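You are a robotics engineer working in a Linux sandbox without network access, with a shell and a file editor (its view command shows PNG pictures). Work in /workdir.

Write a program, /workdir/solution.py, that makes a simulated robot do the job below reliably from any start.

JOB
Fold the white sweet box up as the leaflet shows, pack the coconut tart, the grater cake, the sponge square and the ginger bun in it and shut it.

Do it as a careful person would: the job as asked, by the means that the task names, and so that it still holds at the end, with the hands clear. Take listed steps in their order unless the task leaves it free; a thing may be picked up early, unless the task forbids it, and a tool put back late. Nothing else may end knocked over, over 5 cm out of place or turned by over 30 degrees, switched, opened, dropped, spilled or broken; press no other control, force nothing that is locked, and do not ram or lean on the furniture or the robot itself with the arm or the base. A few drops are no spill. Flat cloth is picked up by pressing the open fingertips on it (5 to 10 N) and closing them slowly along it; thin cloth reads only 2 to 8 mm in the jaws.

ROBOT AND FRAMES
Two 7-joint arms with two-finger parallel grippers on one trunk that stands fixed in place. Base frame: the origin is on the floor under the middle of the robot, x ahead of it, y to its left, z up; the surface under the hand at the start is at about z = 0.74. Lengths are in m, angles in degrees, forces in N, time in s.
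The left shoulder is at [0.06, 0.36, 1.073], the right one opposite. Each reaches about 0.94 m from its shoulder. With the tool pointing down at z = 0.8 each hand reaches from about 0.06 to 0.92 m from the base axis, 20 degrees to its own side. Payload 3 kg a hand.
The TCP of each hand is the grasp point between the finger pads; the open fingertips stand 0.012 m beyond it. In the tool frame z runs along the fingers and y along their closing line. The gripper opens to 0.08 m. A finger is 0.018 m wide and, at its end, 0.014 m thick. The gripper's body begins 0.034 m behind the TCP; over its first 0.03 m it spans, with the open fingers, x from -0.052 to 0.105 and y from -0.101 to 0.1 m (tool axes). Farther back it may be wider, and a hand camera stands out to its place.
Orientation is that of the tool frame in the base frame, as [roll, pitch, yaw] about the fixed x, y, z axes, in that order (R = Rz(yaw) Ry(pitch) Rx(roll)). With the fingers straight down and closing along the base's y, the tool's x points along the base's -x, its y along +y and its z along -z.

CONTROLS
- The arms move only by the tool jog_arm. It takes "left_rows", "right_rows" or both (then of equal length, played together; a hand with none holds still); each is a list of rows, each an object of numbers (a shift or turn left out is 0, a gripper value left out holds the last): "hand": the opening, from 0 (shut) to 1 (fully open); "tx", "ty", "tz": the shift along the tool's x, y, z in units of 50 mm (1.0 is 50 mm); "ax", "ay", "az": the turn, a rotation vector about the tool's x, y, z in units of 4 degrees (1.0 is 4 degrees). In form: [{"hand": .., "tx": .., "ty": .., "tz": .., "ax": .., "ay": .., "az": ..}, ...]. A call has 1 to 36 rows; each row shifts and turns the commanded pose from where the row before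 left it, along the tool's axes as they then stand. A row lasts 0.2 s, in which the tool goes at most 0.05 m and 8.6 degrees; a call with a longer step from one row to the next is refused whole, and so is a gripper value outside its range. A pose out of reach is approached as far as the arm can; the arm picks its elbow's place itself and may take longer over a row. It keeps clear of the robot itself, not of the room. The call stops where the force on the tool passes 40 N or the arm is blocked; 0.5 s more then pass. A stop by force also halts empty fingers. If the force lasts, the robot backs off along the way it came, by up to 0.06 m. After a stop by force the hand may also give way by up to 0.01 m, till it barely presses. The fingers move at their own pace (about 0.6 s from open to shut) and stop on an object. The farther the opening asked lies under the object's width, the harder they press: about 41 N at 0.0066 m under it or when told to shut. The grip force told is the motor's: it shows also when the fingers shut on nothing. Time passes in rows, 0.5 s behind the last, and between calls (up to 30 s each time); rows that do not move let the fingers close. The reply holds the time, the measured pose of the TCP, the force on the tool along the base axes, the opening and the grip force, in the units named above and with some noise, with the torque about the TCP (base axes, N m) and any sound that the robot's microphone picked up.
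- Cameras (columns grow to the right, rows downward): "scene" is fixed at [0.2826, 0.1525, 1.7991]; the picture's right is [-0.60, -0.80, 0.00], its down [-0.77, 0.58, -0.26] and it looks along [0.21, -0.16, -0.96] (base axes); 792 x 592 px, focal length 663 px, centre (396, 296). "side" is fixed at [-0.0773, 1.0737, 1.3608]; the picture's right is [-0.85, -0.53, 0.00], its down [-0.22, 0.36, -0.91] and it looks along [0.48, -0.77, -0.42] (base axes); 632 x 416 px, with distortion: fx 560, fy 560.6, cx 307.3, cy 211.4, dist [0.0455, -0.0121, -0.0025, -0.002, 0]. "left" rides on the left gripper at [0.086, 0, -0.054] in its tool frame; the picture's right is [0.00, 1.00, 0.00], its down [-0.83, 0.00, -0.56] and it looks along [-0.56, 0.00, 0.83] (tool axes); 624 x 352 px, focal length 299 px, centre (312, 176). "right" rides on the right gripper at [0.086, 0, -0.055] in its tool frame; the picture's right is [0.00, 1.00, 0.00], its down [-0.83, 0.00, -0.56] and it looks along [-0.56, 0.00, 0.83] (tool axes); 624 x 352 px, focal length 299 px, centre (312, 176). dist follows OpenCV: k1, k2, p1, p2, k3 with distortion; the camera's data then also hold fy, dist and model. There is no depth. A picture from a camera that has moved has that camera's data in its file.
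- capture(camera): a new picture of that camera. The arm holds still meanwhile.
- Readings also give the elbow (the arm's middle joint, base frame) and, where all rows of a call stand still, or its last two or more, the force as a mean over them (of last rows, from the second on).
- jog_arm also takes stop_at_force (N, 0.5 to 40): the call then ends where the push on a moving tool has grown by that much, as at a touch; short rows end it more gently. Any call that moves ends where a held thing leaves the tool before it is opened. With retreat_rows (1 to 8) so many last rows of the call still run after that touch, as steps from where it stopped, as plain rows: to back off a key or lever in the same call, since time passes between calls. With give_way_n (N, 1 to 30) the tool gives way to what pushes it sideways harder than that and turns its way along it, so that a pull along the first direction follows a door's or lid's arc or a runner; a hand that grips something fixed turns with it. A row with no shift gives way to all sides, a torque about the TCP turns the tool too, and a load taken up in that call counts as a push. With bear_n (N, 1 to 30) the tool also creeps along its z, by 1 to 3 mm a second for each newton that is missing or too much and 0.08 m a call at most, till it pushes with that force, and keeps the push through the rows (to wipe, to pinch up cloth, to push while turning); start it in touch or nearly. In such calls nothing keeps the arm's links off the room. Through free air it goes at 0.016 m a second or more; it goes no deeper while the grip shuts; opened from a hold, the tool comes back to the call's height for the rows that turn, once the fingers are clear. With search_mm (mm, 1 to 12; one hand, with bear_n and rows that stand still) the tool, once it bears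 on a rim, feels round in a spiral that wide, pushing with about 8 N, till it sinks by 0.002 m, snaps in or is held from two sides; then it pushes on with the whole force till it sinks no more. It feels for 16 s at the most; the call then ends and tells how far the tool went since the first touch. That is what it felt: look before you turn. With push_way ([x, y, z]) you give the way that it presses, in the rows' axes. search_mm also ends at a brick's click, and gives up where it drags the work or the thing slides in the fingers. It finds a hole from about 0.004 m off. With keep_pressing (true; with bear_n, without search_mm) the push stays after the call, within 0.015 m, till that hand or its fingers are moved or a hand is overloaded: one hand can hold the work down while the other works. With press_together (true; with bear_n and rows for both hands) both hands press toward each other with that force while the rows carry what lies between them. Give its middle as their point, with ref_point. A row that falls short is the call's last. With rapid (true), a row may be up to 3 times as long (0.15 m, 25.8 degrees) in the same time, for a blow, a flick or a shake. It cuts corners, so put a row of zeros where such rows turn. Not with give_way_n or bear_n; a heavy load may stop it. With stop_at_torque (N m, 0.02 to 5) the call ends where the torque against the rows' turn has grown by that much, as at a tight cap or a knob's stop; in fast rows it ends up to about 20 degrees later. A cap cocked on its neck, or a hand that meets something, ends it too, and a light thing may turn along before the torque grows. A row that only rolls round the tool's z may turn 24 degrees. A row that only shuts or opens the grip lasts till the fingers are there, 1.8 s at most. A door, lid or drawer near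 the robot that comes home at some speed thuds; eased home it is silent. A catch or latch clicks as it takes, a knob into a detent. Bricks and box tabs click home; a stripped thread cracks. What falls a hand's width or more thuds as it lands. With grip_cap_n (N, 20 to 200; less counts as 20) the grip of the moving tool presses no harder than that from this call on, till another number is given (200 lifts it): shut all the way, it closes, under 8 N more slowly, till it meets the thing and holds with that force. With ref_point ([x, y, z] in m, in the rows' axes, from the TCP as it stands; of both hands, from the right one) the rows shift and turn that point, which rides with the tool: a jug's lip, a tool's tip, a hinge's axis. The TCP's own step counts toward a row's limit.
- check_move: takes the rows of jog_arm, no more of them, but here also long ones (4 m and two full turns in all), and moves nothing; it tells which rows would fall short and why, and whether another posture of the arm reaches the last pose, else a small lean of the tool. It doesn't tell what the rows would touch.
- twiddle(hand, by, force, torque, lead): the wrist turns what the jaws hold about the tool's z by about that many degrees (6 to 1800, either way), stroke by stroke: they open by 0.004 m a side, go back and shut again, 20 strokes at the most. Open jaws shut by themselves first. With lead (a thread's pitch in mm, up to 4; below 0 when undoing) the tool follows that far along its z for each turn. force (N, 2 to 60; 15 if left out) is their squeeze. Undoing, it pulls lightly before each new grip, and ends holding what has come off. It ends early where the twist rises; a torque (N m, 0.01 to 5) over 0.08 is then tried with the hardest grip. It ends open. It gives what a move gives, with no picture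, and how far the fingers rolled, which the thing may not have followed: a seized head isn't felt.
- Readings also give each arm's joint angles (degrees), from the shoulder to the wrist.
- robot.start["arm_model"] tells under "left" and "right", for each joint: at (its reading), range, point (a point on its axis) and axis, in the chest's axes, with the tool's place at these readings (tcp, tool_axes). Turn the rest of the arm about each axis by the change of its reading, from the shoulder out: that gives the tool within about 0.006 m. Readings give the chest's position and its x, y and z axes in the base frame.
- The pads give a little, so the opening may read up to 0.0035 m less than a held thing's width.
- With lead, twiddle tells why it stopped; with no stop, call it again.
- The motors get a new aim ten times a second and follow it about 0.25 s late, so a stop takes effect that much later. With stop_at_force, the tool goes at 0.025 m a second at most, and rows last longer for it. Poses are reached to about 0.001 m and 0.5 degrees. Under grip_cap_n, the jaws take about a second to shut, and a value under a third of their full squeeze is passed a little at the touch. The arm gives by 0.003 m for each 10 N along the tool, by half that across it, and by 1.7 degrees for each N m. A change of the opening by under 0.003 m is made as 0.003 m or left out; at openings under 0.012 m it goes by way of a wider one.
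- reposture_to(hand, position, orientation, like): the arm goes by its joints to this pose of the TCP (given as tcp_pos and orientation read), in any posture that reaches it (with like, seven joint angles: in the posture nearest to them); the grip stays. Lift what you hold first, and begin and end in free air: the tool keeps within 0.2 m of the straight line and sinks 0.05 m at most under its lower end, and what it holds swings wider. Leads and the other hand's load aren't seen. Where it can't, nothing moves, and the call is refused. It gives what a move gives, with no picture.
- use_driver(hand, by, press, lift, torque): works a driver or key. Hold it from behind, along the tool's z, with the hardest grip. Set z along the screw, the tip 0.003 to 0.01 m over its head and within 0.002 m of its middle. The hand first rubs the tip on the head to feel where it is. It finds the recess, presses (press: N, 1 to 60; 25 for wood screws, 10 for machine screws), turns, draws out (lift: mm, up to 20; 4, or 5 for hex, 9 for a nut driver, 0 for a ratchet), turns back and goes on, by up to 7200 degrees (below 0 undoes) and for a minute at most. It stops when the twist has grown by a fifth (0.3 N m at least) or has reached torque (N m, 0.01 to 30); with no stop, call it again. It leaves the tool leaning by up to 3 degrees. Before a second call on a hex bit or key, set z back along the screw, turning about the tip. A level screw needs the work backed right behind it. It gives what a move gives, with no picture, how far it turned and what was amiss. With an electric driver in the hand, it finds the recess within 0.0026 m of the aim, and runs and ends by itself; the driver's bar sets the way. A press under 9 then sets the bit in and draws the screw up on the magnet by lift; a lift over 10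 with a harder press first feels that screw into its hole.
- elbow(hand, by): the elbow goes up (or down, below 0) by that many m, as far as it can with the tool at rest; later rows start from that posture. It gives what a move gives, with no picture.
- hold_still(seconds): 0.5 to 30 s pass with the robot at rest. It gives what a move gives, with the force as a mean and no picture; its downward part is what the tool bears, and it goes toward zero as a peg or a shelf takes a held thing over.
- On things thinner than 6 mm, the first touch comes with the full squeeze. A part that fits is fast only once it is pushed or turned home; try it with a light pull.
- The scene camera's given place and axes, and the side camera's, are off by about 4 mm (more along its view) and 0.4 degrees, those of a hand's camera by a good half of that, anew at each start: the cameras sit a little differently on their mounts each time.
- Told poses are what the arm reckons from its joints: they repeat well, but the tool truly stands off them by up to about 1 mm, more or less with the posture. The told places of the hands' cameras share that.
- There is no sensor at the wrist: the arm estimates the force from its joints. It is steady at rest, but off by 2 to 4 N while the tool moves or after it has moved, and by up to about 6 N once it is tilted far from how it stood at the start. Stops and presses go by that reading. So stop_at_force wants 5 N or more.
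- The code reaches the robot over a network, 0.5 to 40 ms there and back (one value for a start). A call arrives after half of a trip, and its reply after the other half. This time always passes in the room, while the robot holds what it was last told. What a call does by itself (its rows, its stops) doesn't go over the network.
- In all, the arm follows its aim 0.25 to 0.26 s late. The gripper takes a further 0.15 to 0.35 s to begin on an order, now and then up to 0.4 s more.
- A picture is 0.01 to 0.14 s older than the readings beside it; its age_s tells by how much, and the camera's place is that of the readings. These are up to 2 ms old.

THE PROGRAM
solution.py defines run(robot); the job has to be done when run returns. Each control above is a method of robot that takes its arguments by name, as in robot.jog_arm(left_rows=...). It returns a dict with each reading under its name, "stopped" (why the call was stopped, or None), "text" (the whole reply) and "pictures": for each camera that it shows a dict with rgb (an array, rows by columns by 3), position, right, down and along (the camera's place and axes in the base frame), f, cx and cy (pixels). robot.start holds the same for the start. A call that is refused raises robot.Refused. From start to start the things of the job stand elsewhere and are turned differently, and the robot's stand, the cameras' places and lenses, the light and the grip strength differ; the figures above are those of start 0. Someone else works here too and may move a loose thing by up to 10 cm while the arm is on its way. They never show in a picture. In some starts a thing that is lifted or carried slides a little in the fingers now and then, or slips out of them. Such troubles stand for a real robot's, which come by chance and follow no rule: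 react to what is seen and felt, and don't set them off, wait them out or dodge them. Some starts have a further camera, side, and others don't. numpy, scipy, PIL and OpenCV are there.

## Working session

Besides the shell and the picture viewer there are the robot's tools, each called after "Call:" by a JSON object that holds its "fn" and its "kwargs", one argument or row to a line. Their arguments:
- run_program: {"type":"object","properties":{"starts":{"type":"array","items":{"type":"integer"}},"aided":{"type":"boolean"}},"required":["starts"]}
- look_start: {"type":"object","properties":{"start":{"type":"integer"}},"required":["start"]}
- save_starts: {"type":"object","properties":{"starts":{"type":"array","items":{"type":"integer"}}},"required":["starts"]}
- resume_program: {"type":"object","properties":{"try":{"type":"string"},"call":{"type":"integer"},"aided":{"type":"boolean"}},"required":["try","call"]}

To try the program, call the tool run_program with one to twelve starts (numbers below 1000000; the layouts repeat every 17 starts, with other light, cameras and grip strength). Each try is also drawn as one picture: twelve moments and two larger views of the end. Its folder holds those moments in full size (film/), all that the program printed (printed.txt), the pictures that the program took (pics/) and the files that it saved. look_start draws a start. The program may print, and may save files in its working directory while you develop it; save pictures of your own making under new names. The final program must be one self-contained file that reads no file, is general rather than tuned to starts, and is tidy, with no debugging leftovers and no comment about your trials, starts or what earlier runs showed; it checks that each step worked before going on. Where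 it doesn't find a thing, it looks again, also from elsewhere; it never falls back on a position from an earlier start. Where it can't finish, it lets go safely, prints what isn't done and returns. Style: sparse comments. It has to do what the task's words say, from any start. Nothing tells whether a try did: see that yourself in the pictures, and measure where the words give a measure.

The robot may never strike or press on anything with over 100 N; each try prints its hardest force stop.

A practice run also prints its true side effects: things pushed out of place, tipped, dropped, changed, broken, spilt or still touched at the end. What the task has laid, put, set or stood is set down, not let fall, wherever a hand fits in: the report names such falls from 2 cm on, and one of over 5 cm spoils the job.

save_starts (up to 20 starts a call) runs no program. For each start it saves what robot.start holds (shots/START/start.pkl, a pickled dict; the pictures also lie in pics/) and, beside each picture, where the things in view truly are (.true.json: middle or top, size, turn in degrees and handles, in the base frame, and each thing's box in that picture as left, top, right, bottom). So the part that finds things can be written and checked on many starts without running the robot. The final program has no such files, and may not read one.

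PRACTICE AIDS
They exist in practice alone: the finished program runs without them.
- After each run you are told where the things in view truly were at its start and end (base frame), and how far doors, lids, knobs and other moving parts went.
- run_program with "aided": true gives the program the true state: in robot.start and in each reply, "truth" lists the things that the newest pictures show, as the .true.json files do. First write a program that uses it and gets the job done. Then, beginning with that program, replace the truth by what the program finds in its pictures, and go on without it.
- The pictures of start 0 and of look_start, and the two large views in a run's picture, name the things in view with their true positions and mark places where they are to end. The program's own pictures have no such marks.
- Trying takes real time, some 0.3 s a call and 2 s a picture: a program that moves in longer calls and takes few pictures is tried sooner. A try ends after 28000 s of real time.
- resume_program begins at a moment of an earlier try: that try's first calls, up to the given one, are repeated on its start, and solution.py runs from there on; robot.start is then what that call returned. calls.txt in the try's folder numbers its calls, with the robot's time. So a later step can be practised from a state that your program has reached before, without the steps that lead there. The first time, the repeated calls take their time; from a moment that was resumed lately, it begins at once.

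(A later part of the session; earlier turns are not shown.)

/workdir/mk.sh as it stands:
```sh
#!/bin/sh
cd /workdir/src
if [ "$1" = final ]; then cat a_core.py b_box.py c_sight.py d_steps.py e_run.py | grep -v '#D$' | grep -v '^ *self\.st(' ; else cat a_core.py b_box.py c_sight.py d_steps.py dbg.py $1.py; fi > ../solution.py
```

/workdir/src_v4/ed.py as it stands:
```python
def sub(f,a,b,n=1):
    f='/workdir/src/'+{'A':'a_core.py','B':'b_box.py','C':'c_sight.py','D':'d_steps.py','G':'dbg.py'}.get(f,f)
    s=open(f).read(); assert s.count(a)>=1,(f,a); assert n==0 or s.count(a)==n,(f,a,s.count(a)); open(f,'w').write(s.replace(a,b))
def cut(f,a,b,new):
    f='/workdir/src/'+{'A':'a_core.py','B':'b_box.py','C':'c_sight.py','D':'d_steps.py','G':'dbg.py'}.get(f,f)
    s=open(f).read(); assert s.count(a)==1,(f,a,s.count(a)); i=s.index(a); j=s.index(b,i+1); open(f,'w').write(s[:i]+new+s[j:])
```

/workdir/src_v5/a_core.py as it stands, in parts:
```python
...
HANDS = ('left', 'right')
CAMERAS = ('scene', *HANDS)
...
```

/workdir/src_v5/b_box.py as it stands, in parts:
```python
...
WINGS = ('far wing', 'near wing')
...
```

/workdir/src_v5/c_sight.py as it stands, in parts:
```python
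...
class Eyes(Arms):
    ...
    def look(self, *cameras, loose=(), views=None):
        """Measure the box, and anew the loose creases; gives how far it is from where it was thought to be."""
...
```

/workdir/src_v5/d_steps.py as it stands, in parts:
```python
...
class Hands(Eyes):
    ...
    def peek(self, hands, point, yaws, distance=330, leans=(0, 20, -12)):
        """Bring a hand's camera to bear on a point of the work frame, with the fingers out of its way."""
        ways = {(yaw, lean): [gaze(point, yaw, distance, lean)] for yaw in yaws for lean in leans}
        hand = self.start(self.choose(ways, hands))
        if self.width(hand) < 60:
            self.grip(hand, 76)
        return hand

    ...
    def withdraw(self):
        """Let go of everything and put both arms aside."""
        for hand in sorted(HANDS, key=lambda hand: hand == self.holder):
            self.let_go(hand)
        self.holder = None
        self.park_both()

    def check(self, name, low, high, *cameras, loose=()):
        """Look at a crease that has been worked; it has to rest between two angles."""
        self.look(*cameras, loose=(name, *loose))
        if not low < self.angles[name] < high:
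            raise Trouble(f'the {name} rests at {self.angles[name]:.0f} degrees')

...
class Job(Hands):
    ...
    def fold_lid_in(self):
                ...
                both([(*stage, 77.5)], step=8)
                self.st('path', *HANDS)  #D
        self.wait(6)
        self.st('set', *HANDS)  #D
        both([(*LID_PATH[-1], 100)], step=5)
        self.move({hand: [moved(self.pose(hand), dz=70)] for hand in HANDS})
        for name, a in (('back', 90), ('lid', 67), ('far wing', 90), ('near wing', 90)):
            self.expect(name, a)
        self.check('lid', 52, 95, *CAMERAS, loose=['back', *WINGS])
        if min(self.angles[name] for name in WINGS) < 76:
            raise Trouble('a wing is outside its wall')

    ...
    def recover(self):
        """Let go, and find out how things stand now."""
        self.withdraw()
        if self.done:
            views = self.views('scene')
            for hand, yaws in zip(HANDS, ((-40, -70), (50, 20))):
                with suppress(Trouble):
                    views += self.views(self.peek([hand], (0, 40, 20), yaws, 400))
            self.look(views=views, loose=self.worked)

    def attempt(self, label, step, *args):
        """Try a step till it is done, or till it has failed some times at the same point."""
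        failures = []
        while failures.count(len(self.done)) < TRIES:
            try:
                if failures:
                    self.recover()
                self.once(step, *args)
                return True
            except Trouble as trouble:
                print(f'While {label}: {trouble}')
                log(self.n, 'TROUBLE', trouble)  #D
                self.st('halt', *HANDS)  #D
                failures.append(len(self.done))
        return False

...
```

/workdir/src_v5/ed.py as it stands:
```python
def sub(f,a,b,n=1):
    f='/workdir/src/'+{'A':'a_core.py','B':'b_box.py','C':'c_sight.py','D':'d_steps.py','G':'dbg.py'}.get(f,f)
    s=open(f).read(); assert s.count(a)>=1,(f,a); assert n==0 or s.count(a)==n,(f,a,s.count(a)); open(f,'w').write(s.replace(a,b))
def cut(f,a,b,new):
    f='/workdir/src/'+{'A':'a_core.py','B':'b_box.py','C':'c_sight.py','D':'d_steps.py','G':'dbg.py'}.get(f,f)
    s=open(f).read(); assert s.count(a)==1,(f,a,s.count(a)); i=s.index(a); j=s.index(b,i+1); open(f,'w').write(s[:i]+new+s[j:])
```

```bash
cd /workdir; awk '/== pack grater/{f=1} /== pack sponge/{f=0} f' runs/162_start106/log.txt | sed -E 's/ (LS|RS|LB|RB|LF|RF|FW|WT|IW|BW|LID|FL|LW|RW)\??=[-0-9.]+(\([-0-9]+\))?//g' | cut -c1-200; PYTHONPATH=src python - <<'E'
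from ed import *
sub('D','''    def check(self, name, low, high, *cameras, loose=()):
        """Look at a crease that has been worked; it has to rest between two angles."""
        self.look(*cameras, loose=(name, *loose))
''','''    def all_round(self):
        """Let go, and take pictures of the box from above and from either end."""
        self.withdraw()
        views = self.views('scene')
        for hand, yaws in zip(HANDS, ((-40, -70), (50, 20))):
            with suppress(Trouble):
                views += self.views(self.peek([hand], (0, 40, 20), yaws, 400))
        return views

    def check(self, name, low, high, *cameras, loose=(), views=None):
        """Look at a crease that has been worked; it has to rest between two angles."""
        self.look(*cameras, loose=(name, *loose), views=views)
''')
cut('D','''        self.withdraw()
        if self.done:
            views = self.views('scene')''','''    def attempt(''','''        if self.done:
            self.look(views=self.all_round(), loose=self.worked)
        else:
            self.withdraw()

''')
sub('D',"self.check('lid', 52, 95, *CAMERAS, loose=['back', *WINGS])","self.check('lid', 52, 180, loose=['back', *WINGS], views=self.all_round())")
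E
sed -n '/def recover/,/def attempt/p' src/d_steps.py
```

```text
549 == pack grater cake t=775
549 plan r (np.float64(-19.892259129002223), 0, 135) room 56
  find grater cake [ 610.  -198.5    0. ] 1.0 0.93 0.03
552 sweet ('grater cake', array([ -62.1, -315.9,   12. ]), array([-2. ,  1.5]), -1, 0.762, 0)
  find grater cake [ 608.5 -200.    -3.5] 1.0 0.92 0.07
560 take 50 50.0 0.06666666666666667
565 take 43.8 44.0 0.0
570 take 40 39.9 1.3333333333333333
573 keep 41.5 3.233333333333333
575 jog_arm TEXT [] STOP stopped in row 1 (right hand): the held thing left the tool; the commanded pose is now the measured one
579 keep 39.800000000000004 0.06666666666666667
584 TROUBLE the grater cake is not between the jaws
584 halt l[114. 363. 179.] e[ 0.4 -0.5 -0.7] w0.0/17 r[ -49. -145.  110.] e[-0.7 -0.5  0.3] w53.8/0 box[0.2 0.3 1. ] 0 t0
591 plan l (-40, 0) room 60
594 plan r (50, 0) room 60
596 repost right [-16.3   1.8  19.6 118.9  -0.5  57.  -31.4] [  3.3   1.7  -0.2 119.    0.3  56.9 -32. ]
599 look slr d1 sh0.99 [562. 120.  20.] err[ 0.8  0.2 -0.2] 0.2s
599 == pack grater cake t=840
600 repost right [ 20.6   1.7 -17.4 119.1   0.7  56.7 -32. ] [  3.8   1.7  -0.5 119.    0.   56.9 -31.6]
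  find ginger bun [ 604.  -361.   -67.5] 2.0 0.88 0.01
  find sponge square [ 608.  -279.    -6.5] 1.83 0.92 0.0
  find grater cake [ 611.5 -198.    -3.8] 1.0 0.87 0.01
604 plan r (np.float64(-23.57602802301324), 0, 135) room 56
  find grater cake [ 609.5 -198.5    1.2] 1.0 0.93 0.03
607 sweet ('grater cake', array([ -63.2, -316. ,   12. ]), array([-2.5,  0.5]), 1, 0.762, 0)
  find grater cake [ 608.5 -198.5    1.2] 1.0 0.92 0.06
615 take 50 49.8 0.10000000000000002
620 take 43.8 43.8 0.10000000000000002
625 take 40 41.7 3.8333333333333335
628 keep 41.5 4.8999999999999995
630 jog_arm TEXT [] STOP stopped in row 13 (right hand): the held thing left the tool; the commanded pose is now the measured one
634 keep 41.099999999999994 2.6666666666666665
637 look slr d0 sh0.98 [562. 120.  20.] err[ 0.6  0.2 -0. ] 0.6s
641 keep 41.2 3.5999999999999996
643 placed r[-33.  36.  22.] e[0.5 0.3 1.7] w40.8/3 box[-0.6  0.   1. ] 0 t0
  find grater cake [517.3 143.4 -25. ] 1.0 0.93 0.01
646 sweet ('grater cake', array([-33.7,  36.9,   3. ]), array([ 0.3, -0.6]), 0, 0.753, 0)
    def recover(self):
        """Let go, and find out how things stand now."""
        if self.done:
            self.look(views=self.all_round(), loose=self.worked)
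        else:
            self.withdraw()

    def attempt(self, label, step, *args):
```

```bash
cd /workdir; ./mk.sh t_all; echo TRIES=4 >> solution.py; python -c "import solution"
```

```text
(no output)
```

Call:
{"fn": "run_program", "kwargs": {
  "starts": [72,76,77,78,79,80,81,82,83,84,85,87],
  "aided": true
}}

```text
start 72: the program ran to its end; ended at 1085 s after 759 calls; force stops 0; side effects: none; picture: runs/163_start72/film.png
truly, at the start (base frame, m): white sweet box middle [0.65, 0.253, 0.741], turned 14.0 degrees; coconut tart middle [0.616, -0.118, 0.762], turned 177.0 degrees; white sweet box inside top [0.65, 0.254, 0.743], turned 14.0 degrees; grater cake middle [0.612, -0.2, 0.762], turned -179.0 degrees; sponge square middle [0.607, -0.282, 0.762], turned 172.0 degrees; ginger bun middle [0.602, -0.364, 0.762], turned 177.0 degrees; white sweet box left side middle [0.547, 0.227, 0.741], turned to 0.0 degrees (shut 90.0, open 0.0); white sweet box front wall middle [0.677, 0.144, 0.741], turned to -0.0 degrees (shut 90.0, open 0.0); white sweet box wall top middle [0.683, 0.117, 0.741], turned to -0.0 degrees (shut 90.0, open 0.0); white sweet box left front ear middle [0.574, 0.118, 0.741], turned to -0.0 degrees (shut 90.0, open 0.0); white sweet box right side middle [0.754, 0.278, 0.741], turned to 0.0 degrees (shut 90.0, open 0.0); white sweet box back wall middle [0.624, 0.361, 0.741], turned to -0.0 degrees (shut 90.0, open 0.0); white sweet box inner wall middle [0.69, 0.091, 0.741], turned to 0.0 degrees (shut 90.0, open 0.0); white sweet box left back ear middle [0.521, 0.335, 0.741], turned to 0.0 degrees (shut 90.0, open 0.0); white sweet box right front ear middle [0.78, 0.168, 0.741], turned to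 -0.0 degrees (shut 90.0, open 0.0); cooling board middle [0.609, -0.241, 0.746], turned 177.0 degrees
truly, at the end (base frame, m): white sweet box middle [0.561, 0.115, 0.741], turned 21.0 degrees; coconut tart middle [0.58, 0.162, 0.753], turned -118.0 degrees; white sweet box inside top [0.56, 0.117, 0.743], turned 21.0 degrees; grater cake middle [0.513, 0.138, 0.753], turned -25.0 degrees; sponge square middle [0.605, 0.095, 0.753], turned -25.0 degrees; ginger bun middle [0.539, 0.07, 0.753], turned -163.0 degrees
truly, parts that move: white sweet box left side turns from 90 (shut) to 0 (open) degrees: 0 at the start, -0.1 to 149.1 on the way, 89.3 at the end; white sweet box front wall turns from 90 (shut) to 0 (open) degrees: -0 at the start, -0.1 to 90.3 on the way, 89.5 at the end; white sweet box wall top turns from 90 (shut) to 0 (open) degrees: -0 at the start, -0.1 to 97.8 on the way, 81.2 at the end; white sweet box left front ear turns from 90 (shut) to 0 (open) degrees: -0 at the start, -30.3 to 117.7 on the way, 89.6 at the end; white sweet box right side turns from 90 (shut) to 0 (open) degrees: 0 at the start, 0 to 148.4 on the way, 88.8 at the end; white sweet box back wall turns from 90 (shut) to 0 (open) degrees: -0 at the start, -1.1 to 90.2 on the way, 90.2 at the end; white sweet box inner wall turns from 90 (shut) to 0 (open) degrees: 0 at the start, -0.5 to 109.6 on the way, 97.9 at the end; white sweet box left back ear turns from 90 (shut) to 0 (open) degrees: 0 at the start, -30.8 to 155.1 on the way, 90 at the end
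While folding the near side: the near side rests at 47 degrees
Done.

start 76: the program ran to its end; ended at 960 s after 698 calls; force stops 0; side effects: none; picture: runs/163_start76/film.png
truly, at the start (base frame, m): white sweet box middle [0.594, 0.172, 0.741], turned 26.0 degrees; coconut tart middle [0.608, -0.134, 0.762], turned -78.0 degrees; white sweet box inside top [0.594, 0.173, 0.743], turned 26.0 degrees; grater cake middle [0.688, -0.117, 0.762], turned -74.0 degrees; sponge square middle [0.768, -0.1, 0.762], turned -83.0 degrees; ginger bun middle [0.848, -0.083, 0.762], turned -78.0 degrees; white sweet box back wall middle [0.545, 0.272, 0.741], turned to -0.0 degrees (shut 90.0, open 0.0); white sweet box left back ear middle [0.45, 0.225, 0.741], turned to 0.0 degrees (shut 90.0, open 0.0); white sweet box left lid wing middle [0.411, 0.328, 0.741], turned to 0.0 degrees (shut 90.0, open 0.0); white sweet box lid middle [0.499, 0.367, 0.741], turned to 0.0 degrees (shut 90.0, open 0.0); white sweet box left side middle [0.499, 0.125, 0.741], turned to 0.0 degrees (shut 90.0, open 0.0); white sweet box right back ear middle [0.641, 0.318, 0.741], turned to 0.0 degrees (shut 90.0, open 0.0); white sweet box right lid wing middle [0.583, 0.412, 0.741], turned to 0.0 degrees (shut 90.0, open 0.0); white sweet box right side middle [0.69, 0.219, 0.741], turned to -0.0 degrees (shut 90.0, open 0.0); white sweet box lid flap middle [0.454, 0.458, 0.741], turned to 0.0 degrees (shut 90.0, open 0.0); white sweet box front wall middle [0.643, 0.072, 0.741], turned to -0.0 degrees (shut 90.0, open 0.0)
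truly, at the end (base frame, m): white sweet box middle [0.562, 0.116, 0.741], turned 20.0 degrees; coconut tart middle [0.582, 0.163, 0.753], turned -14.0 degrees; white sweet box inside top [0.562, 0.118, 0.743], turned 20.0 degrees; grater cake middle [0.517, 0.139, 0.753], turned 65.0 degrees; sponge square middle [0.607, 0.095, 0.753], turned 65.0 degrees; ginger bun middle [0.542, 0.073, 0.753], turned 166.0 degrees
truly, parts that move: white sweet box back wall turns from 90 (shut) to 0 (open) degrees: -0 at the start, -1 to 90.3 on the way, 90.3 at the end; white sweet box left back ear turns from 90 (shut) to 0 (open) degrees: 0 at the start, -33.6 to 154.2 on the way, 90 at the end; white sweet box left lid wing turns from 90 (shut) to 0 (open) degrees: 0 at the start, 0 to 120.5 on the way, 87.8 at the end; white sweet box lid turns from 90 (shut) to 0 (open) degrees: 0 at the start, -3.2 to 90.9 on the way, 90.9 at the end; white sweet box left side turns from 90 (shut) to 0 (open) degrees: 0 at the start, -0.1 to 149.8 on the way, 89.3 at the end; white sweet box right back ear turns from 90 (shut) to 0 (open) degrees: 0 at the start, -35.1 to 154.8 on the way, 89.8 at the end; white sweet box right lid wing turns from 90 (shut) to 0 (open) degrees: 0 at the start, 0 to 120.5 on the way, 87.8 at the end; white sweet box right side turns from 90 (shut) to 0 (open) degrees: -0 at the start, -0.1 to 150.2 on the way, 88.9 at the end
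Done.

start 77: the program ran to its end; ended at 1194 s after 831 calls; force stops 0; side effects: none; picture: runs/163_start77/film.png
truly, at the start (base frame, m): white sweet box middle [0.636, 0.156, 0.741], turned 10.0 degrees; coconut tart middle [0.817, -0.266, 0.762], turned 109.0 degrees; white sweet box inside top [0.636, 0.158, 0.743], turned 10.0 degrees; grater cake middle [0.74, -0.294, 0.762], turned 113.0 degrees; sponge square middle [0.663, -0.321, 0.762], turned 104.0 degrees; ginger bun middle [0.585, -0.348, 0.762], turned 109.0 degrees; white sweet box left side middle [0.532, 0.138, 0.741], turned to 0.0 degrees (shut 90.0, open 0.0); white sweet box left back ear middle [0.512, 0.247, 0.741], turned to 0.0 degrees (shut 90.0, open 0.0); white sweet box back wall middle [0.617, 0.266, 0.741], turned to -0.0 degrees (shut 90.0, open 0.0); white sweet box front wall middle [0.656, 0.047, 0.741], turned to -0.0 degrees (shut 90.0, open 0.0); white sweet box left front ear middle [0.551, 0.027, 0.741], turned to -0.0 degrees (shut 90.0, open 0.0); white sweet box right side middle [0.741, 0.175, 0.741], turned to 0.0 degrees (shut 90.0, open 0.0); white sweet box wall top middle [0.66, 0.019, 0.741], turned to -0.0 degrees (shut 90.0, open 0.0); white sweet box right back ear middle [0.721, 0.284, 0.741], turned to 0.0 degrees (shut 90.0, open 0.0); white sweet box lid middle [0.598, 0.37, 0.741], turned to 0.0 degrees (shut 90.0, open 0.0); white sweet box left lid wing middle [0.503, 0.357, 0.741], turned to 0.0 degrees (shut 90.0, open 0.0)
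truly, at the end (base frame, m): white sweet box middle [0.561, 0.111, 0.741], turned 21.0 degrees; coconut tart middle [0.581, 0.158, 0.753], turned 175.0 degrees; white sweet box inside top [0.56, 0.113, 0.743], turned 21.0 degrees; grater cake middle [0.518, 0.132, 0.753], turned -114.0 degrees; sponge square middle [0.608, 0.09, 0.753], turned -114.0 degrees; ginger bun middle [0.542, 0.064, 0.753], turned 175.0 degrees
truly, parts that move: white sweet box left side turns from 90 (shut) to 0 (open) degrees: 0 at the start, -0.1 to 150.5 on the way, 88.8 at the end; white sweet box left back ear turns from 90 (shut) to 0 (open) degrees: 0 at the start, -36.5 to 155 on the way, 90 at the end; white sweet box back wall turns from 90 (shut) to 0 (open) degrees: -0 at the start, -1 to 90.5 on the way, 90.5 at the end; white sweet box front wall turns from 90 (shut) to 0 (open) degrees: -0 at the start, -0.2 to 90.3 on the way, 89.5 at the end; white sweet box left front ear turns from 90 (shut) to 0 (open) degrees: -0 at the start, -36 to 118.6 on the way, 89.6 at the end; white sweet box right side turns from 90 (shut) to 0 (open) degrees: 0 at the start, -0.1 to 148.6 on the way, 88.9 at the end; white sweet box wall top turns from 90 (shut) to 0 (open) degrees: -0 at the start, -0.1 to 97.4 on the way, 82.8 at the end; white sweet box right back ear turns from 90 (shut) to 0 (open) degrees: 0 at the start, -28.9 to 155.5 on the way, 90 at the end
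While tucking the wings in: a wing is outside its wall
While tucking the wings in: a wing is outside its wall
While tucking the wings in: a wing is outside its wall
While tucking the wings in: a wing is outside its wall
Not done: tucking the wings in; shutting the lid

start 78: the program ran to its end; ended at 1232 s after 842 calls; force stops 0; side effects: none; picture: runs/163_start78/film.png
truly, at the start (base frame, m): white sweet box middle [0.635, 0.219, 0.741], turned 5.0 degrees; coconut tart middle [0.633, -0.253, 0.762], turned -23.0 degrees; white sweet box inside top [0.635, 0.22, 0.743], turned 5.0 degrees; grater cake middle [0.665, -0.178, 0.762], turned -19.0 degrees; sponge square middle [0.698, -0.103, 0.762], turned -28.0 degrees; ginger bun middle [0.73, -0.027, 0.762], turned -23.0 degrees; white sweet box left side middle [0.529, 0.209, 0.741], turned to 0.0 degrees (shut 90.0, open 0.0); white sweet box left back ear middle [0.52, 0.32, 0.741], turned to 0.0 degrees (shut 90.0, open 0.0); white sweet box left front ear middle [0.539, 0.097, 0.741], turned to -0.0 degrees (shut 90.0, open 0.0); white sweet box back wall middle [0.625, 0.329, 0.741], turned to -0.0 degrees (shut 90.0, open 0.0); white sweet box front wall middle [0.645, 0.108, 0.741], turned to -0.0 degrees (shut 90.0, open 0.0); white sweet box wall top middle [0.647, 0.08, 0.741], turned to -0.0 degrees (shut 90.0, open 0.0); cooling board middle [0.681, -0.14, 0.746], turned -23.0 degrees; white sweet box right side middle [0.741, 0.228, 0.741], turned to 0.0 degrees (shut 90.0, open 0.0); white sweet box inner wall middle [0.649, 0.053, 0.741], turned to 0.0 degrees (shut 90.0, open 0.0); white sweet box right back ear middle [0.731, 0.338, 0.741], turned to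 0.0 degrees (shut 90.0, open 0.0)
truly, at the end (base frame, m): white sweet box middle [0.559, 0.113, 0.741], turned 20.0 degrees; coconut tart middle [0.58, 0.16, 0.753], turned 42.0 degrees; white sweet box inside top [0.558, 0.115, 0.743], turned 20.0 degrees; grater cake middle [0.514, 0.135, 0.753], turned 155.0 degrees; sponge square middle [0.604, 0.092, 0.753], turned 65.0 degrees; ginger bun middle [0.537, 0.069, 0.753], turned 42.0 degrees
truly, parts that move: white sweet box left side turns from 90 (shut) to 0 (open) degrees: 0 at the start, -0.1 to 150.3 on the way, 88.8 at the end; white sweet box left back ear turns from 90 (shut) to 0 (open) degrees: 0 at the start, -35.6 to 154.7 on the way, 89.7 at the end; white sweet box left front ear turns from 90 (shut) to 0 (open) degrees: -0 at the start, -35.1 to 110.7 on the way, 89.6 at the end; white sweet box back wall turns from 90 (shut) to 0 (open) degrees: -0 at the start, -0.9 to 90.5 on the way, 90.2 at the end; white sweet box front wall turns from 90 (shut) to 0 (open) degrees: -0 at the start, -0.2 to 90.3 on the way, 89.5 at the end; white sweet box wall top turns from 90 (shut) to 0 (open) degrees: -0 at the start, -0.1 to 103.1 on the way, 81.5 at the end; white sweet box right side turns from 90 (shut) to 0 (open) degrees: 0 at the start, 0 to 147.7 on the way, 88.8 at the end; white sweet box inner wall turns from 90 (shut) to 0 (open) degrees: 0 at the start, -4.8 to 109.2 on the way, 97.6 at the end
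While tucking the wings in: a wing is outside its wall
While tucking the wings in: a wing is outside its wall
While tucking the wings in: a wing is outside its wall
While tucking the wings in: a wing is outside its wall
Not done: tucking the wings in; shutting the lid

start 79: the program ran to its end; ended at 1057 s after 755 calls; force stops 0; side effects: none; picture: runs/163_start79/film.png
truly, at the start (base frame, m): white sweet box middle [0.574, 0.115, 0.741], turned 11.0 degrees; coconut tart middle [0.527, -0.385, 0.762], turned -12.0 degrees; white sweet box inside top [0.573, 0.116, 0.743], turned 11.0 degrees; grater cake middle [0.544, -0.305, 0.762], turned -8.0 degrees; sponge square middle [0.562, -0.225, 0.762], turned -17.0 degrees; ginger bun middle [0.579, -0.145, 0.762], turned -12.0 degrees; white sweet box left side middle [0.469, 0.094, 0.741], turned to 0.0 degrees (shut 90.0, open 0.0); white sweet box front wall middle [0.595, 0.005, 0.741], turned to -0.0 degrees (shut 90.0, open 0.0); white sweet box back wall middle [0.552, 0.224, 0.741], turned to -0.0 degrees (shut 90.0, open 0.0); cooling board middle [0.553, -0.265, 0.746], turned -12.0 degrees; white sweet box right side middle [0.678, 0.135, 0.741], turned to 0.0 degrees (shut 90.0, open 0.0); white sweet box left front ear middle [0.491, -0.016, 0.741], turned to -0.0 degrees (shut 90.0, open 0.0); white sweet box wall top middle [0.6, -0.022, 0.741], turned to -0.0 degrees (shut 90.0, open 0.0); white sweet box left back ear middle [0.448, 0.203, 0.741], turned to 0.0 degrees (shut 90.0, open 0.0); white sweet box inner wall middle [0.606, -0.049, 0.741], turned to 0.0 degrees (shut 90.0, open 0.0); white sweet box right front ear middle [0.699, 0.025, 0.741], turned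 to -0.0 degrees (shut 90.0, open 0.0)
truly, at the end (base frame, m): white sweet box middle [0.561, 0.117, 0.741], turned 19.0 degrees; coconut tart middle [0.581, 0.165, 0.753], turned 53.0 degrees; white sweet box inside top [0.56, 0.119, 0.743], turned 19.0 degrees; grater cake middle [0.514, 0.141, 0.753], turned 154.0 degrees; sponge square middle [0.605, 0.096, 0.753], turned 155.0 degrees; ginger bun middle [0.539, 0.074, 0.753], turned 52.0 degrees
truly, parts that move: white sweet box left side turns from 90 (shut) to 0 (open) degrees: 0 at the start, -0.1 to 150.1 on the way, 89.3 at the end; white sweet box front wall turns from 90 (shut) to 0 (open) degrees: -0 at the start, -0.1 to 90.5 on the way, 89.4 at the end; white sweet box back wall turns from 90 (shut) to 0 (open) degrees: -0 at the start, -1.2 to 90.5 on the way, 90.5 at the end; white sweet box right side turns from 90 (shut) to 0 (open) degrees: 0 at the start, 0 to 149.3 on the way, 89.3 at the end; white sweet box left front ear turns from 90 (shut) to 0 (open) degrees: -0 at the start, -34.5 to 111.1 on the way, 89.6 at the end; white sweet box wall top turns from 90 (shut) to 0 (open) degrees: -0 at the start, -0.1 to 101 on the way, 84.6 at the end; white sweet box left back ear turns from 90 (shut) to 0 (open) degrees: 0 at the start, -34.9 to 154.9 on the way, 90 at the end; white sweet box inner wall turns from 90 (shut) to 0 (open) degrees: 0 at the start, -4.4 to 108.6 on the way, 94.5 at the end
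Done.

start 80: the program ran to its end; ended at 1179 s after 814 calls; force stops 0; side effects: none; picture: runs/163_start80/film.png
truly, at the start (base frame, m): white sweet box middle [0.57, 0.195, 0.741], turned 19.0 degrees; coconut tart middle [0.632, -0.202, 0.762], turned 55.0 degrees; white sweet box inside top [0.569, 0.197, 0.743], turned 19.0 degrees; grater cake middle [0.565, -0.155, 0.762], turned 59.0 degrees; sponge square middle [0.498, -0.108, 0.762], turned 50.0 degrees; ginger bun middle [0.43, -0.061, 0.762], turned 55.0 degrees; white sweet box right side middle [0.67, 0.23, 0.741], turned to 0.0 degrees (shut 90.0, open 0.0); white sweet box back wall middle [0.533, 0.3, 0.741], turned to -0.0 degrees (shut 90.0, open 0.0); white sweet box right back ear middle [0.633, 0.335, 0.741], turned to 0.0 degrees (shut 90.0, open 0.0); white sweet box front wall middle [0.607, 0.09, 0.741], turned to -0.0 degrees (shut 90.0, open 0.0); white sweet box left side middle [0.47, 0.16, 0.741], turned to 0.0 degrees (shut 90.0, open 0.0); white sweet box right front ear middle [0.707, 0.124, 0.741], turned to -0.0 degrees (shut 90.0, open 0.0); cooling board middle [0.531, -0.131, 0.746], turned 55.0 degrees; white sweet box wall top middle [0.616, 0.064, 0.741], turned to -0.0 degrees (shut 90.0, open 0.0); white sweet box left back ear middle [0.433, 0.264, 0.741], turned to 0.0 degrees (shut 90.0, open 0.0); white sweet box inner wall middle [0.625, 0.038, 0.741], turned to 0.0 degrees (shut 90.0, open 0.0)
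truly, at the end (base frame, m): white sweet box middle [0.542, 0.187, 0.741], turned 19.0 degrees; coconut tart middle [0.563, 0.233, 0.753], turned 75.0 degrees; white sweet box inside top [0.541, 0.188, 0.743], turned 19.0 degrees; grater cake middle [0.497, 0.211, 0.753], turned 154.0 degrees; sponge square middle [0.587, 0.166, 0.753], turned -117.0 degrees; ginger bun middle [0.521, 0.145, 0.753], turned 119.0 degrees
truly, parts that move: white sweet box right side turns from 90 (shut) to 0 (open) degrees: 0 at the start, 0 to 150.8 on the way, 88.8 at the end; white sweet box back wall turns from 90 (shut) to 0 (open) degrees: -0 at the start, -0.7 to 90.5 on the way, 89.9 at the end; white sweet box right back ear turns from 90 (shut) to 0 (open) degrees: 0 at the start, -37.2 to 155 on the way, 89.6 at the end; white sweet box front wall turns from 90 (shut) to 0 (open) degrees: -0 at the start, -0.4 to 90.3 on the way, 89.5 at the end; white sweet box left side turns from 90 (shut) to 0 (open) degrees: 0 at the start, -0.1 to 149.3 on the way, 88.8 at the end; white sweet box right front ear turns from 90 (shut) to 0 (open) degrees: -0 at the start, -36.8 to 113.8 on the way, 89.6 at the end; white sweet box wall top turns from 90 (shut) to 0 (open) degrees: -0 at the start, -0.1 to 97.9 on the way, 81.8 at the end; white sweet box left back ear turns from 90 (shut) to 0 (open) degrees: 0 at the start, -31.9 to 155.4 on the way, 89.6 at the end
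While tucking the wings in: a wing is outside its wall
While tucking the wings in: a wing is outside its wall
While tucking the wings in: a wing is outside its wall
While tucking the wings in: a wing is outside its wall
Not done: tucking the wings in; shutting the lid

start 81: the program ran to its end; ended at 1010 s after 718 calls; force stops 0; side effects: none; picture: runs/163_start81/film.png
truly, at the start (base frame, m): white sweet box middle [0.597, 0.219, 0.741], turned 11.0 degrees; coconut tart middle [0.592, -0.166, 0.762], turned -83.0 degrees; white sweet box inside top [0.597, 0.22, 0.743], turned 11.0 degrees; grater cake middle [0.674, -0.156, 0.762], turned -79.0 degrees; sponge square middle [0.755, -0.147, 0.762], turned -88.0 degrees; ginger bun middle [0.837, -0.137, 0.762], turned -83.0 degrees; white sweet box left side middle [0.493, 0.198, 0.741], turned to 0.0 degrees (shut 90.0, open 0.0); white sweet box left front ear middle [0.515, 0.088, 0.741], turned to -0.0 degrees (shut 90.0, open 0.0); white sweet box left back ear middle [0.472, 0.307, 0.741], turned to 0.0 degrees (shut 90.0, open 0.0); white sweet box front wall middle [0.619, 0.11, 0.741], turned to -0.0 degrees (shut 90.0, open 0.0); white sweet box wall top middle [0.624, 0.082, 0.741], turned to -0.0 degrees (shut 90.0, open 0.0); white sweet box back wall middle [0.576, 0.328, 0.741], turned to -0.0 degrees (shut 90.0, open 0.0); white sweet box inner wall middle [0.63, 0.055, 0.741], turned to 0.0 degrees (shut 90.0, open 0.0); white sweet box right side middle [0.702, 0.239, 0.741], turned to 0.0 degrees (shut 90.0, open 0.0); cooling board middle [0.715, -0.152, 0.746], turned -83.0 degrees; white sweet box right front ear middle [0.723, 0.129, 0.741], turned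 to -0.0 degrees (shut 90.0, open 0.0)
truly, at the end (base frame, m): white sweet box middle [0.564, 0.116, 0.741], turned 20.0 degrees; coconut tart middle [0.586, 0.164, 0.753], turned -18.0 degrees; white sweet box inside top [0.564, 0.118, 0.743], turned 20.0 degrees; grater cake middle [0.521, 0.138, 0.753], turned 65.0 degrees; sponge square middle [0.61, 0.096, 0.753], turned 65.0 degrees; ginger bun middle [0.544, 0.074, 0.753], turned 165.0 degrees
truly, parts that move: white sweet box left side turns from 90 (shut) to 0 (open) degrees: 0 at the start, -0.1 to 150.1 on the way, 89.3 at the end; white sweet box left front ear turns from 90 (shut) to 0 (open) degrees: -0 at the start, -34.5 to 117.7 on the way, 89.6 at the end; white sweet box left back ear turns from 90 (shut) to 0 (open) degrees: 0 at the start, -35 to 154.5 on the way, 90 at the end; white sweet box front wall turns from 90 (shut) to 0 (open) degrees: -0 at the start, -0.2 to 90.5 on the way, 89.5 at the end; white sweet box wall top turns from 90 (shut) to 0 (open) degrees: -0 at the start, -0.1 to 98 on the way, 81 at the end; white sweet box back wall turns from 90 (shut) to 0 (open) degrees: -0 at the start, -0.9 to 90.5 on the way, 90.5 at the end; white sweet box inner wall turns from 90 (shut) to 0 (open) degrees: 0 at the start, -0.1 to 109.4 on the way, 98.1 at the end; white sweet box right side turns from 90 (shut) to 0 (open) degrees: 0 at the start, 0 to 148.8 on the way, 89.3 at the end
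Done.

start 82: the program ran to its end; ended at 1168 s after 797 calls; force stops 0; side effects: none; picture: runs/163_start82/film.png
truly, at the start (base frame, m): white sweet box middle [0.564, 0.172, 0.741], turned 41.0 degrees; coconut tart middle [0.489, -0.228, 0.762], turned -61.0 degrees; white sweet box inside top [0.563, 0.173, 0.743], turned 41.0 degrees; grater cake middle [0.561, -0.188, 0.762], turned -57.0 degrees; sponge square middle [0.633, -0.148, 0.762], turned -66.0 degrees; ginger bun middle [0.705, -0.108, 0.762], turned -61.0 degrees; white sweet box right side middle [0.645, 0.241, 0.741], turned to -0.0 degrees (shut 90.0, open 0.0); cooling board middle [0.597, -0.168, 0.746], turned -61.0 degrees; white sweet box right front ear middle [0.718, 0.155, 0.741], turned to -0.0 degrees (shut 90.0, open 0.0); white sweet box front wall middle [0.637, 0.087, 0.741], turned to -0.0 degrees (shut 90.0, open 0.0); white sweet box wall top middle [0.655, 0.066, 0.741], turned to -0.0 degrees (shut 90.0, open 0.0); white sweet box right back ear middle [0.572, 0.325, 0.741], turned to 0.0 degrees (shut 90.0, open 0.0); white sweet box back wall middle [0.491, 0.256, 0.741], turned to -0.0 degrees (shut 90.0, open 0.0); white sweet box inner wall middle [0.673, 0.045, 0.741], turned to 0.0 degrees (shut 90.0, open 0.0); leaflet middle [0.892, 0.222, 0.873], turned -89.0 degrees; white sweet box left side middle [0.484, 0.102, 0.741], turned to 0.0 degrees (shut 90.0, open 0.0)
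truly, at the end (base frame, m): white sweet box middle [0.558, 0.113, 0.741], turned 20.0 degrees; coconut tart middle [0.579, 0.161, 0.753], turned -40.0 degrees; white sweet box inside top [0.557, 0.114, 0.743], turned 20.0 degrees; grater cake middle [0.514, 0.136, 0.753], turned 65.0 degrees; sponge square middle [0.603, 0.094, 0.753], turned 65.0 degrees; ginger bun middle [0.538, 0.07, 0.753], turned 4.0 degrees
truly, parts that move: white sweet box right side turns from 90 (shut) to 0 (open) degrees: -0 at the start, -0 to 148.7 on the way, 88.7 at the end; white sweet box right front ear turns from 90 (shut) to 0 (open) degrees: -0 at the start, -28.7 to 118 on the way, 89.6 at the end; white sweet box front wall turns from 90 (shut) to 0 (open) degrees: -0 at the start, -0.2 to 90.5 on the way, 89.5 at the end; white sweet box wall top turns from 90 (shut) to 0 (open) degrees: -0 at the start, -0.1 to 98.2 on the way, 79.4 at the end; white sweet box right back ear turns from 90 (shut) to 0 (open) degrees: 0 at the start, -29.2 to 155.2 on the way, 89.6 at the end; white sweet box back wall turns from 90 (shut) to 0 (open) degrees: -0 at the start, -1.5 to 90.5 on the way, 90 at the end; white sweet box inner wall turns from 90 (shut) to 0 (open) degrees: 0 at the start, 0 to 108.8 on the way, 99.6 at the end; white sweet box left side turns from 90 (shut) to 0 (open) degrees: 0 at the start, -0.1 to 150.4 on the way, 88.7 at the end
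While tucking the wings in: a wing is outside its wall
While tucking the wings in: a wing is outside its wall
While tucking the wings in: a wing is outside its wall
While tucking the wings in: a wing is outside its wall
Not done: tucking the wings in; shutting the lid

start 83: the program ran to its end; ended at 992 s after 706 calls; force stops 0; side effects: none; picture: runs/163_start83/film.png
truly, at the start (base frame, m): white sweet box middle [0.601, 0.178, 0.741], turned -2.0 degrees; coconut tart middle [0.558, -0.089, 0.762], turned -103.0 degrees; white sweet box inside top [0.601, 0.18, 0.743], turned -2.0 degrees; grater cake middle [0.638, -0.107, 0.762], turned -99.0 degrees; sponge square middle [0.718, -0.125, 0.762], turned -108.0 degrees; ginger bun middle [0.798, -0.143, 0.762], turned -103.0 degrees; white sweet box back wall middle [0.604, 0.29, 0.741], turned to -0.0 degrees (shut 90.0, open 0.0); white sweet box right back ear middle [0.71, 0.286, 0.741], turned to 0.0 degrees (shut 90.0, open 0.0); white sweet box left back ear middle [0.498, 0.292, 0.741], turned to 0.0 degrees (shut 90.0, open 0.0); white sweet box lid middle [0.608, 0.395, 0.741], turned to 0.0 degrees (shut 90.0, open 0.0); white sweet box right lid wing middle [0.704, 0.396, 0.741], turned to 0.0 degrees (shut 90.0, open 0.0); white sweet box left lid wing middle [0.512, 0.402, 0.741], turned to 0.0 degrees (shut 90.0, open 0.0); white sweet box right side middle [0.707, 0.175, 0.741], turned to 0.0 degrees (shut 90.0, open 0.0); white sweet box left side middle [0.495, 0.181, 0.741], turned to 0.0 degrees (shut 90.0, open 0.0); white sweet box lid flap middle [0.611, 0.497, 0.741], turned to 0.0 degrees (shut 90.0, open 0.0); white sweet box front wall middle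 [0.598, 0.067, 0.741], turned to -0.0 degrees (shut 90.0, open 0.0)
truly, at the end (base frame, m): white sweet box middle [0.563, 0.116, 0.741], turned 21.0 degrees; coconut tart middle [0.584, 0.162, 0.753], turned -36.0 degrees; white sweet box inside top [0.563, 0.118, 0.743], turned 21.0 degrees; grater cake middle [0.52, 0.137, 0.753], turned 66.0 degrees; sponge square middle [0.609, 0.096, 0.753], turned 66.0 degrees; ginger bun middle [0.544, 0.071, 0.753], turned -35.0 degrees
truly, parts that move: white sweet box back wall turns from 90 (shut) to 0 (open) degrees: -0 at the start, -1 to 90.5 on the way, 90.5 at the end; white sweet box right back ear turns from 90 (shut) to 0 (open) degrees: 0 at the start, -25.5 to 155.1 on the way, 90 at the end; white sweet box left back ear turns from 90 (shut) to 0 (open) degrees: 0 at the start, -32.3 to 155.3 on the way, 90 at the end; white sweet box lid turns from 90 (shut) to 0 (open) degrees: 0 at the start, -6.4 to 91.1 on the way, 91.1 at the end; white sweet box right lid wing turns from 90 (shut) to 0 (open) degrees: 0 at the start, 0 to 121.4 on the way, 87.8 at the end; white sweet box left lid wing turns from 90 (shut) to 0 (open) degrees: 0 at the start, 0 to 121.1 on the way, 87.8 at the end; white sweet box right side turns from 90 (shut) to 0 (open) degrees: 0 at the start, 0 to 147.1 on the way, 89.3 at the end; white sweet box left side turns from 90 (shut) to 0 (open) degrees: 0 at the start, -0.1 to 149.5 on the way, 89.3 at the end
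Done.

start 84: the program ran to its end; ended at 1023 s after 726 calls; force stops 1, the hardest at 40 N; side effects: none; picture: runs/163_start84/film.png
truly, at the start (base frame, m): white sweet box middle [0.609, 0.234, 0.741], turned -19.0 degrees; coconut tart middle [0.732, -0.286, 0.762], turned -14.0 degrees; white sweet box inside top [0.61, 0.236, 0.743], turned -19.0 degrees; grater cake middle [0.752, -0.207, 0.762], turned -10.0 degrees; sponge square middle [0.772, -0.127, 0.762], turned -19.0 degrees; ginger bun middle [0.792, -0.048, 0.762], turned -14.0 degrees; white sweet box left side middle [0.509, 0.269, 0.741], turned to 0.0 degrees (shut 90.0, open 0.0); white sweet box left front ear middle [0.472, 0.163, 0.741], turned to -0.0 degrees (shut 90.0, open 0.0); white sweet box front wall middle [0.572, 0.129, 0.741], turned to -0.0 degrees (shut 90.0, open 0.0); white sweet box left back ear middle [0.546, 0.373, 0.741], turned to 0.0 degrees (shut 90.0, open 0.0); white sweet box wall top middle [0.563, 0.103, 0.741], turned to -0.0 degrees (shut 90.0, open 0.0); white sweet box inner wall middle [0.554, 0.077, 0.741], turned to 0.0 degrees (shut 90.0, open 0.0); white sweet box back wall middle [0.646, 0.339, 0.741], turned to -0.0 degrees (shut 90.0, open 0.0); white sweet box right side middle [0.709, 0.199, 0.741], turned to 0.0 degrees (shut 90.0, open 0.0); white sweet box right front ear middle [0.672, 0.093, 0.741], turned to -0.0 degrees (shut 90.0, open 0.0); white sweet box left lid wing middle [0.591, 0.474, 0.741], turned to 0.0 degrees (shut 90.0, open 0.0)
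truly, at the end (base frame, m): white sweet box middle [0.592, 0.116, 0.741], turned 8.0 degrees; coconut tart middle [0.621, 0.158, 0.753], turned 40.0 degrees; white sweet box inside top [0.592, 0.118, 0.743], turned 8.0 degrees; grater cake middle [0.552, 0.149, 0.753], turned 143.0 degrees; sponge square middle [0.631, 0.089, 0.753], turned 53.0 degrees; ginger bun middle [0.563, 0.079, 0.753], turned -138.0 degrees
truly, parts that move: white sweet box left side turns from 90 (shut) to 0 (open) degrees: 0 at the start, -0.1 to 150 on the way, 89.4 at the end; white sweet box left front ear turns from 90 (shut) to 0 (open) degrees: -0 at the start, -34 to 109 on the way, 89.6 at the end; white sweet box front wall turns from 90 (shut) to 0 (open) degrees: -0 at the start, -0.1 to 90.4 on the way, 89.4 at the end; white sweet box left back ear turns from 90 (shut) to 0 (open) degrees: 0 at the start, -34.5 to 154.2 on the way, 90 at the end; white sweet box wall top turns from 90 (shut) to 0 (open) degrees: -0 at the start, -0.1 to 100.1 on the way, 91.1 at the end; white sweet box inner wall turns from 90 (shut) to 0 (open) degrees: 0 at the start, -4.4 to 109.5 on the way, 88.1 at the end; white sweet box back wall turns from 90 (shut) to 0 (open) degrees: -0 at the start, -1.1 to 90.5 on the way, 90.5 at the end; white sweet box right side turns from 90 (shut) to 0 (open) degrees: 0 at the start, 0 to 147.9 on the way, 89.4 at the end
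While folding the back wall, the flap and the wings: stopped in row 9 (right hand): the force on the tool passed its limit at 40 N (the readings are from after the stop); the commanded pose is now the measured one
Done.

start 85: the program ran to its end; ended at 1112 s after 777 calls; force stops 0; side effects: none; picture: runs/163_start85/film.png
truly, at the start (base frame, m): white sweet box middle [0.533, 0.144, 0.741], turned 5.0 degrees; coconut tart middle [0.629, -0.336, 0.762], turned 9.0 degrees; white sweet box inside top [0.533, 0.145, 0.743], turned 5.0 degrees; grater cake middle [0.616, -0.255, 0.762], turned 13.0 degrees; sponge square middle [0.604, -0.174, 0.762], turned 4.0 degrees; ginger bun middle [0.591, -0.093, 0.762], turned 9.0 degrees; white sweet box left front ear middle [0.437, 0.023, 0.741], turned to -0.0 degrees (shut 90.0, open 0.0); white sweet box front wall middle [0.542, 0.033, 0.741], turned to -0.0 degrees (shut 90.0, open 0.0); white sweet box left side middle [0.428, 0.135, 0.741], turned to -0.0 degrees (shut 90.0, open 0.0); white sweet box wall top middle [0.544, 0.005, 0.741], turned to -0.0 degrees (shut 90.0, open 0.0); white sweet box inner wall middle [0.547, -0.023, 0.741], turned to 0.0 degrees (shut 90.0, open 0.0); white sweet box right front ear middle [0.648, 0.04, 0.741], turned to -0.0 degrees (shut 90.0, open 0.0); white sweet box right side middle [0.639, 0.152, 0.741], turned to 0.0 degrees (shut 90.0, open 0.0); white sweet box left back ear middle [0.419, 0.246, 0.741], turned to 0.0 degrees (shut 90.0, open 0.0); white sweet box back wall middle [0.525, 0.254, 0.741], turned to -0.0 degrees (shut 90.0, open 0.0); white sweet box right back ear middle [0.63, 0.262, 0.741], turned to 0.0 degrees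 (shut 90.0, open 0.0)
truly, at the end (base frame, m): white sweet box middle [0.562, 0.117, 0.741], turned 20.0 degrees; coconut tart middle [0.581, 0.162, 0.753], turned 29.0 degrees; white sweet box inside top [0.562, 0.118, 0.743], turned 20.0 degrees; grater cake middle [0.517, 0.139, 0.753], turned 155.0 degrees; sponge square middle [0.606, 0.097, 0.753], turned 155.0 degrees; ginger bun middle [0.542, 0.073, 0.753], turned 74.0 degrees
truly, parts that move: white sweet box left front ear turns from 90 (shut) to 0 (open) degrees: -0 at the start, -31.3 to 112.6 on the way, 89.6 at the end; white sweet box front wall turns from 90 (shut) to 0 (open) degrees: -0 at the start, -0.1 to 90.5 on the way, 89.4 at the end; white sweet box left side turns from 90 (shut) to 0 (open) degrees: -0 at the start, -0.1 to 149.3 on the way, 89.3 at the end; white sweet box wall top turns from 90 (shut) to 0 (open) degrees: -0 at the start, -0.1 to 99.9 on the way, 84.3 at the end; white sweet box inner wall turns from 90 (shut) to 0 (open) degrees: 0 at the start, -4.1 to 103.1 on the way, 94.9 at the end; white sweet box right front ear turns from 90 (shut) to 0 (open) degrees: -0 at the start, -27.1 to 113.5 on the way, 89.6 at the end; white sweet box right side turns from 90 (shut) to 0 (open) degrees: 0 at the start, 0 to 147.8 on the way, 89.3 at the end; white sweet box left back ear turns from 90 (shut) to 0 (open) degrees: 0 at the start, -31.8 to 154.9 on the way, 90 at the end
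While shutting the lid: the lid rests at 16 degrees
While shutting the lid: the lid rests at 16 degrees
Done.

start 87: the program ran to its end; ended at 959 s after 684 calls; force stops 0; side effects: none; picture: runs/163_start87/film.png
truly, at the start (base frame, m): white sweet box middle [0.517, 0.191, 0.741], turned 50.0 degrees; coconut tart middle [0.457, -0.146, 0.762], turned -87.0 degrees; white sweet box inside top [0.516, 0.192, 0.743], turned 50.0 degrees; grater cake middle [0.539, -0.142, 0.762], turned -83.0 degrees; sponge square middle [0.621, -0.139, 0.762], turned -92.0 degrees; ginger bun middle [0.703, -0.135, 0.762], turned -87.0 degrees; cooling board middle [0.58, -0.14, 0.746], turned -87.0 degrees; white sweet box back wall middle [0.432, 0.262, 0.741], turned to -0.0 degrees (shut 90.0, open 0.0); white sweet box left side middle [0.449, 0.109, 0.741], turned to 0.0 degrees (shut 90.0, open 0.0); white sweet box left back ear middle [0.364, 0.18, 0.741], turned to 0.0 degrees (shut 90.0, open 0.0); white sweet box right side middle [0.585, 0.272, 0.741], turned to -0.0 degrees (shut 90.0, open 0.0); white sweet box right back ear middle [0.5, 0.343, 0.741], turned to 0.0 degrees (shut 90.0, open 0.0); white sweet box front wall middle [0.603, 0.119, 0.741], turned to -0.0 degrees (shut 90.0, open 0.0); white sweet box lid middle [0.35, 0.329, 0.741], turned to -0.0 degrees (shut 90.0, open 0.0); white sweet box wall top middle [0.624, 0.102, 0.741], turned to -0.0 degrees (shut 90.0, open 0.0); white sweet box left front ear middle [0.536, 0.037, 0.741], turned to -0.0 degrees (shut 90.0, open 0.0)
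truly, at the end (base frame, m): white sweet box middle [0.565, 0.113, 0.741], turned 20.0 degrees; coconut tart middle [0.586, 0.158, 0.753], turned -22.0 degrees; white sweet box inside top [0.565, 0.115, 0.743], turned 20.0 degrees; grater cake middle [0.523, 0.136, 0.753], turned 65.0 degrees; sponge square middle [0.612, 0.093, 0.753], turned 65.0 degrees; ginger bun middle [0.544, 0.068, 0.753], turned -22.0 degrees
truly, parts that move: white sweet box back wall turns from 90 (shut) to 0 (open) degrees: -0 at the start, -0.7 to 90.5 on the way, 90.5 at the end; white sweet box left side turns from 90 (shut) to 0 (open) degrees: 0 at the start, -0.1 to 150.3 on the way, 89.3 at the end; white sweet box left back ear turns from 90 (shut) to 0 (open) degrees: 0 at the start, -35.7 to 154.2 on the way, 90 at the end; white sweet box right side turns from 90 (shut) to 0 (open) degrees: -0 at the start, -0 to 149.2 on the way, 89.3 at the end; white sweet box right back ear turns from 90 (shut) to 0 (open) degrees: 0 at the start, -31.3 to 154.1 on the way, 90 at the end; white sweet box front wall turns from 90 (shut) to 0 (open) degrees: -0 at the start, -0.2 to 90.5 on the way, 89.4 at the end; white sweet box lid turns from 90 (shut) to 0 (open) degrees: -0 at the start, -6.5 to 90.8 on the way, 90.8 at the end; white sweet box wall top turns from 90 (shut) to 0 (open) degrees: -0 at the start, -0.1 to 98.1 on the way, 85.9 at the end
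Done.
```

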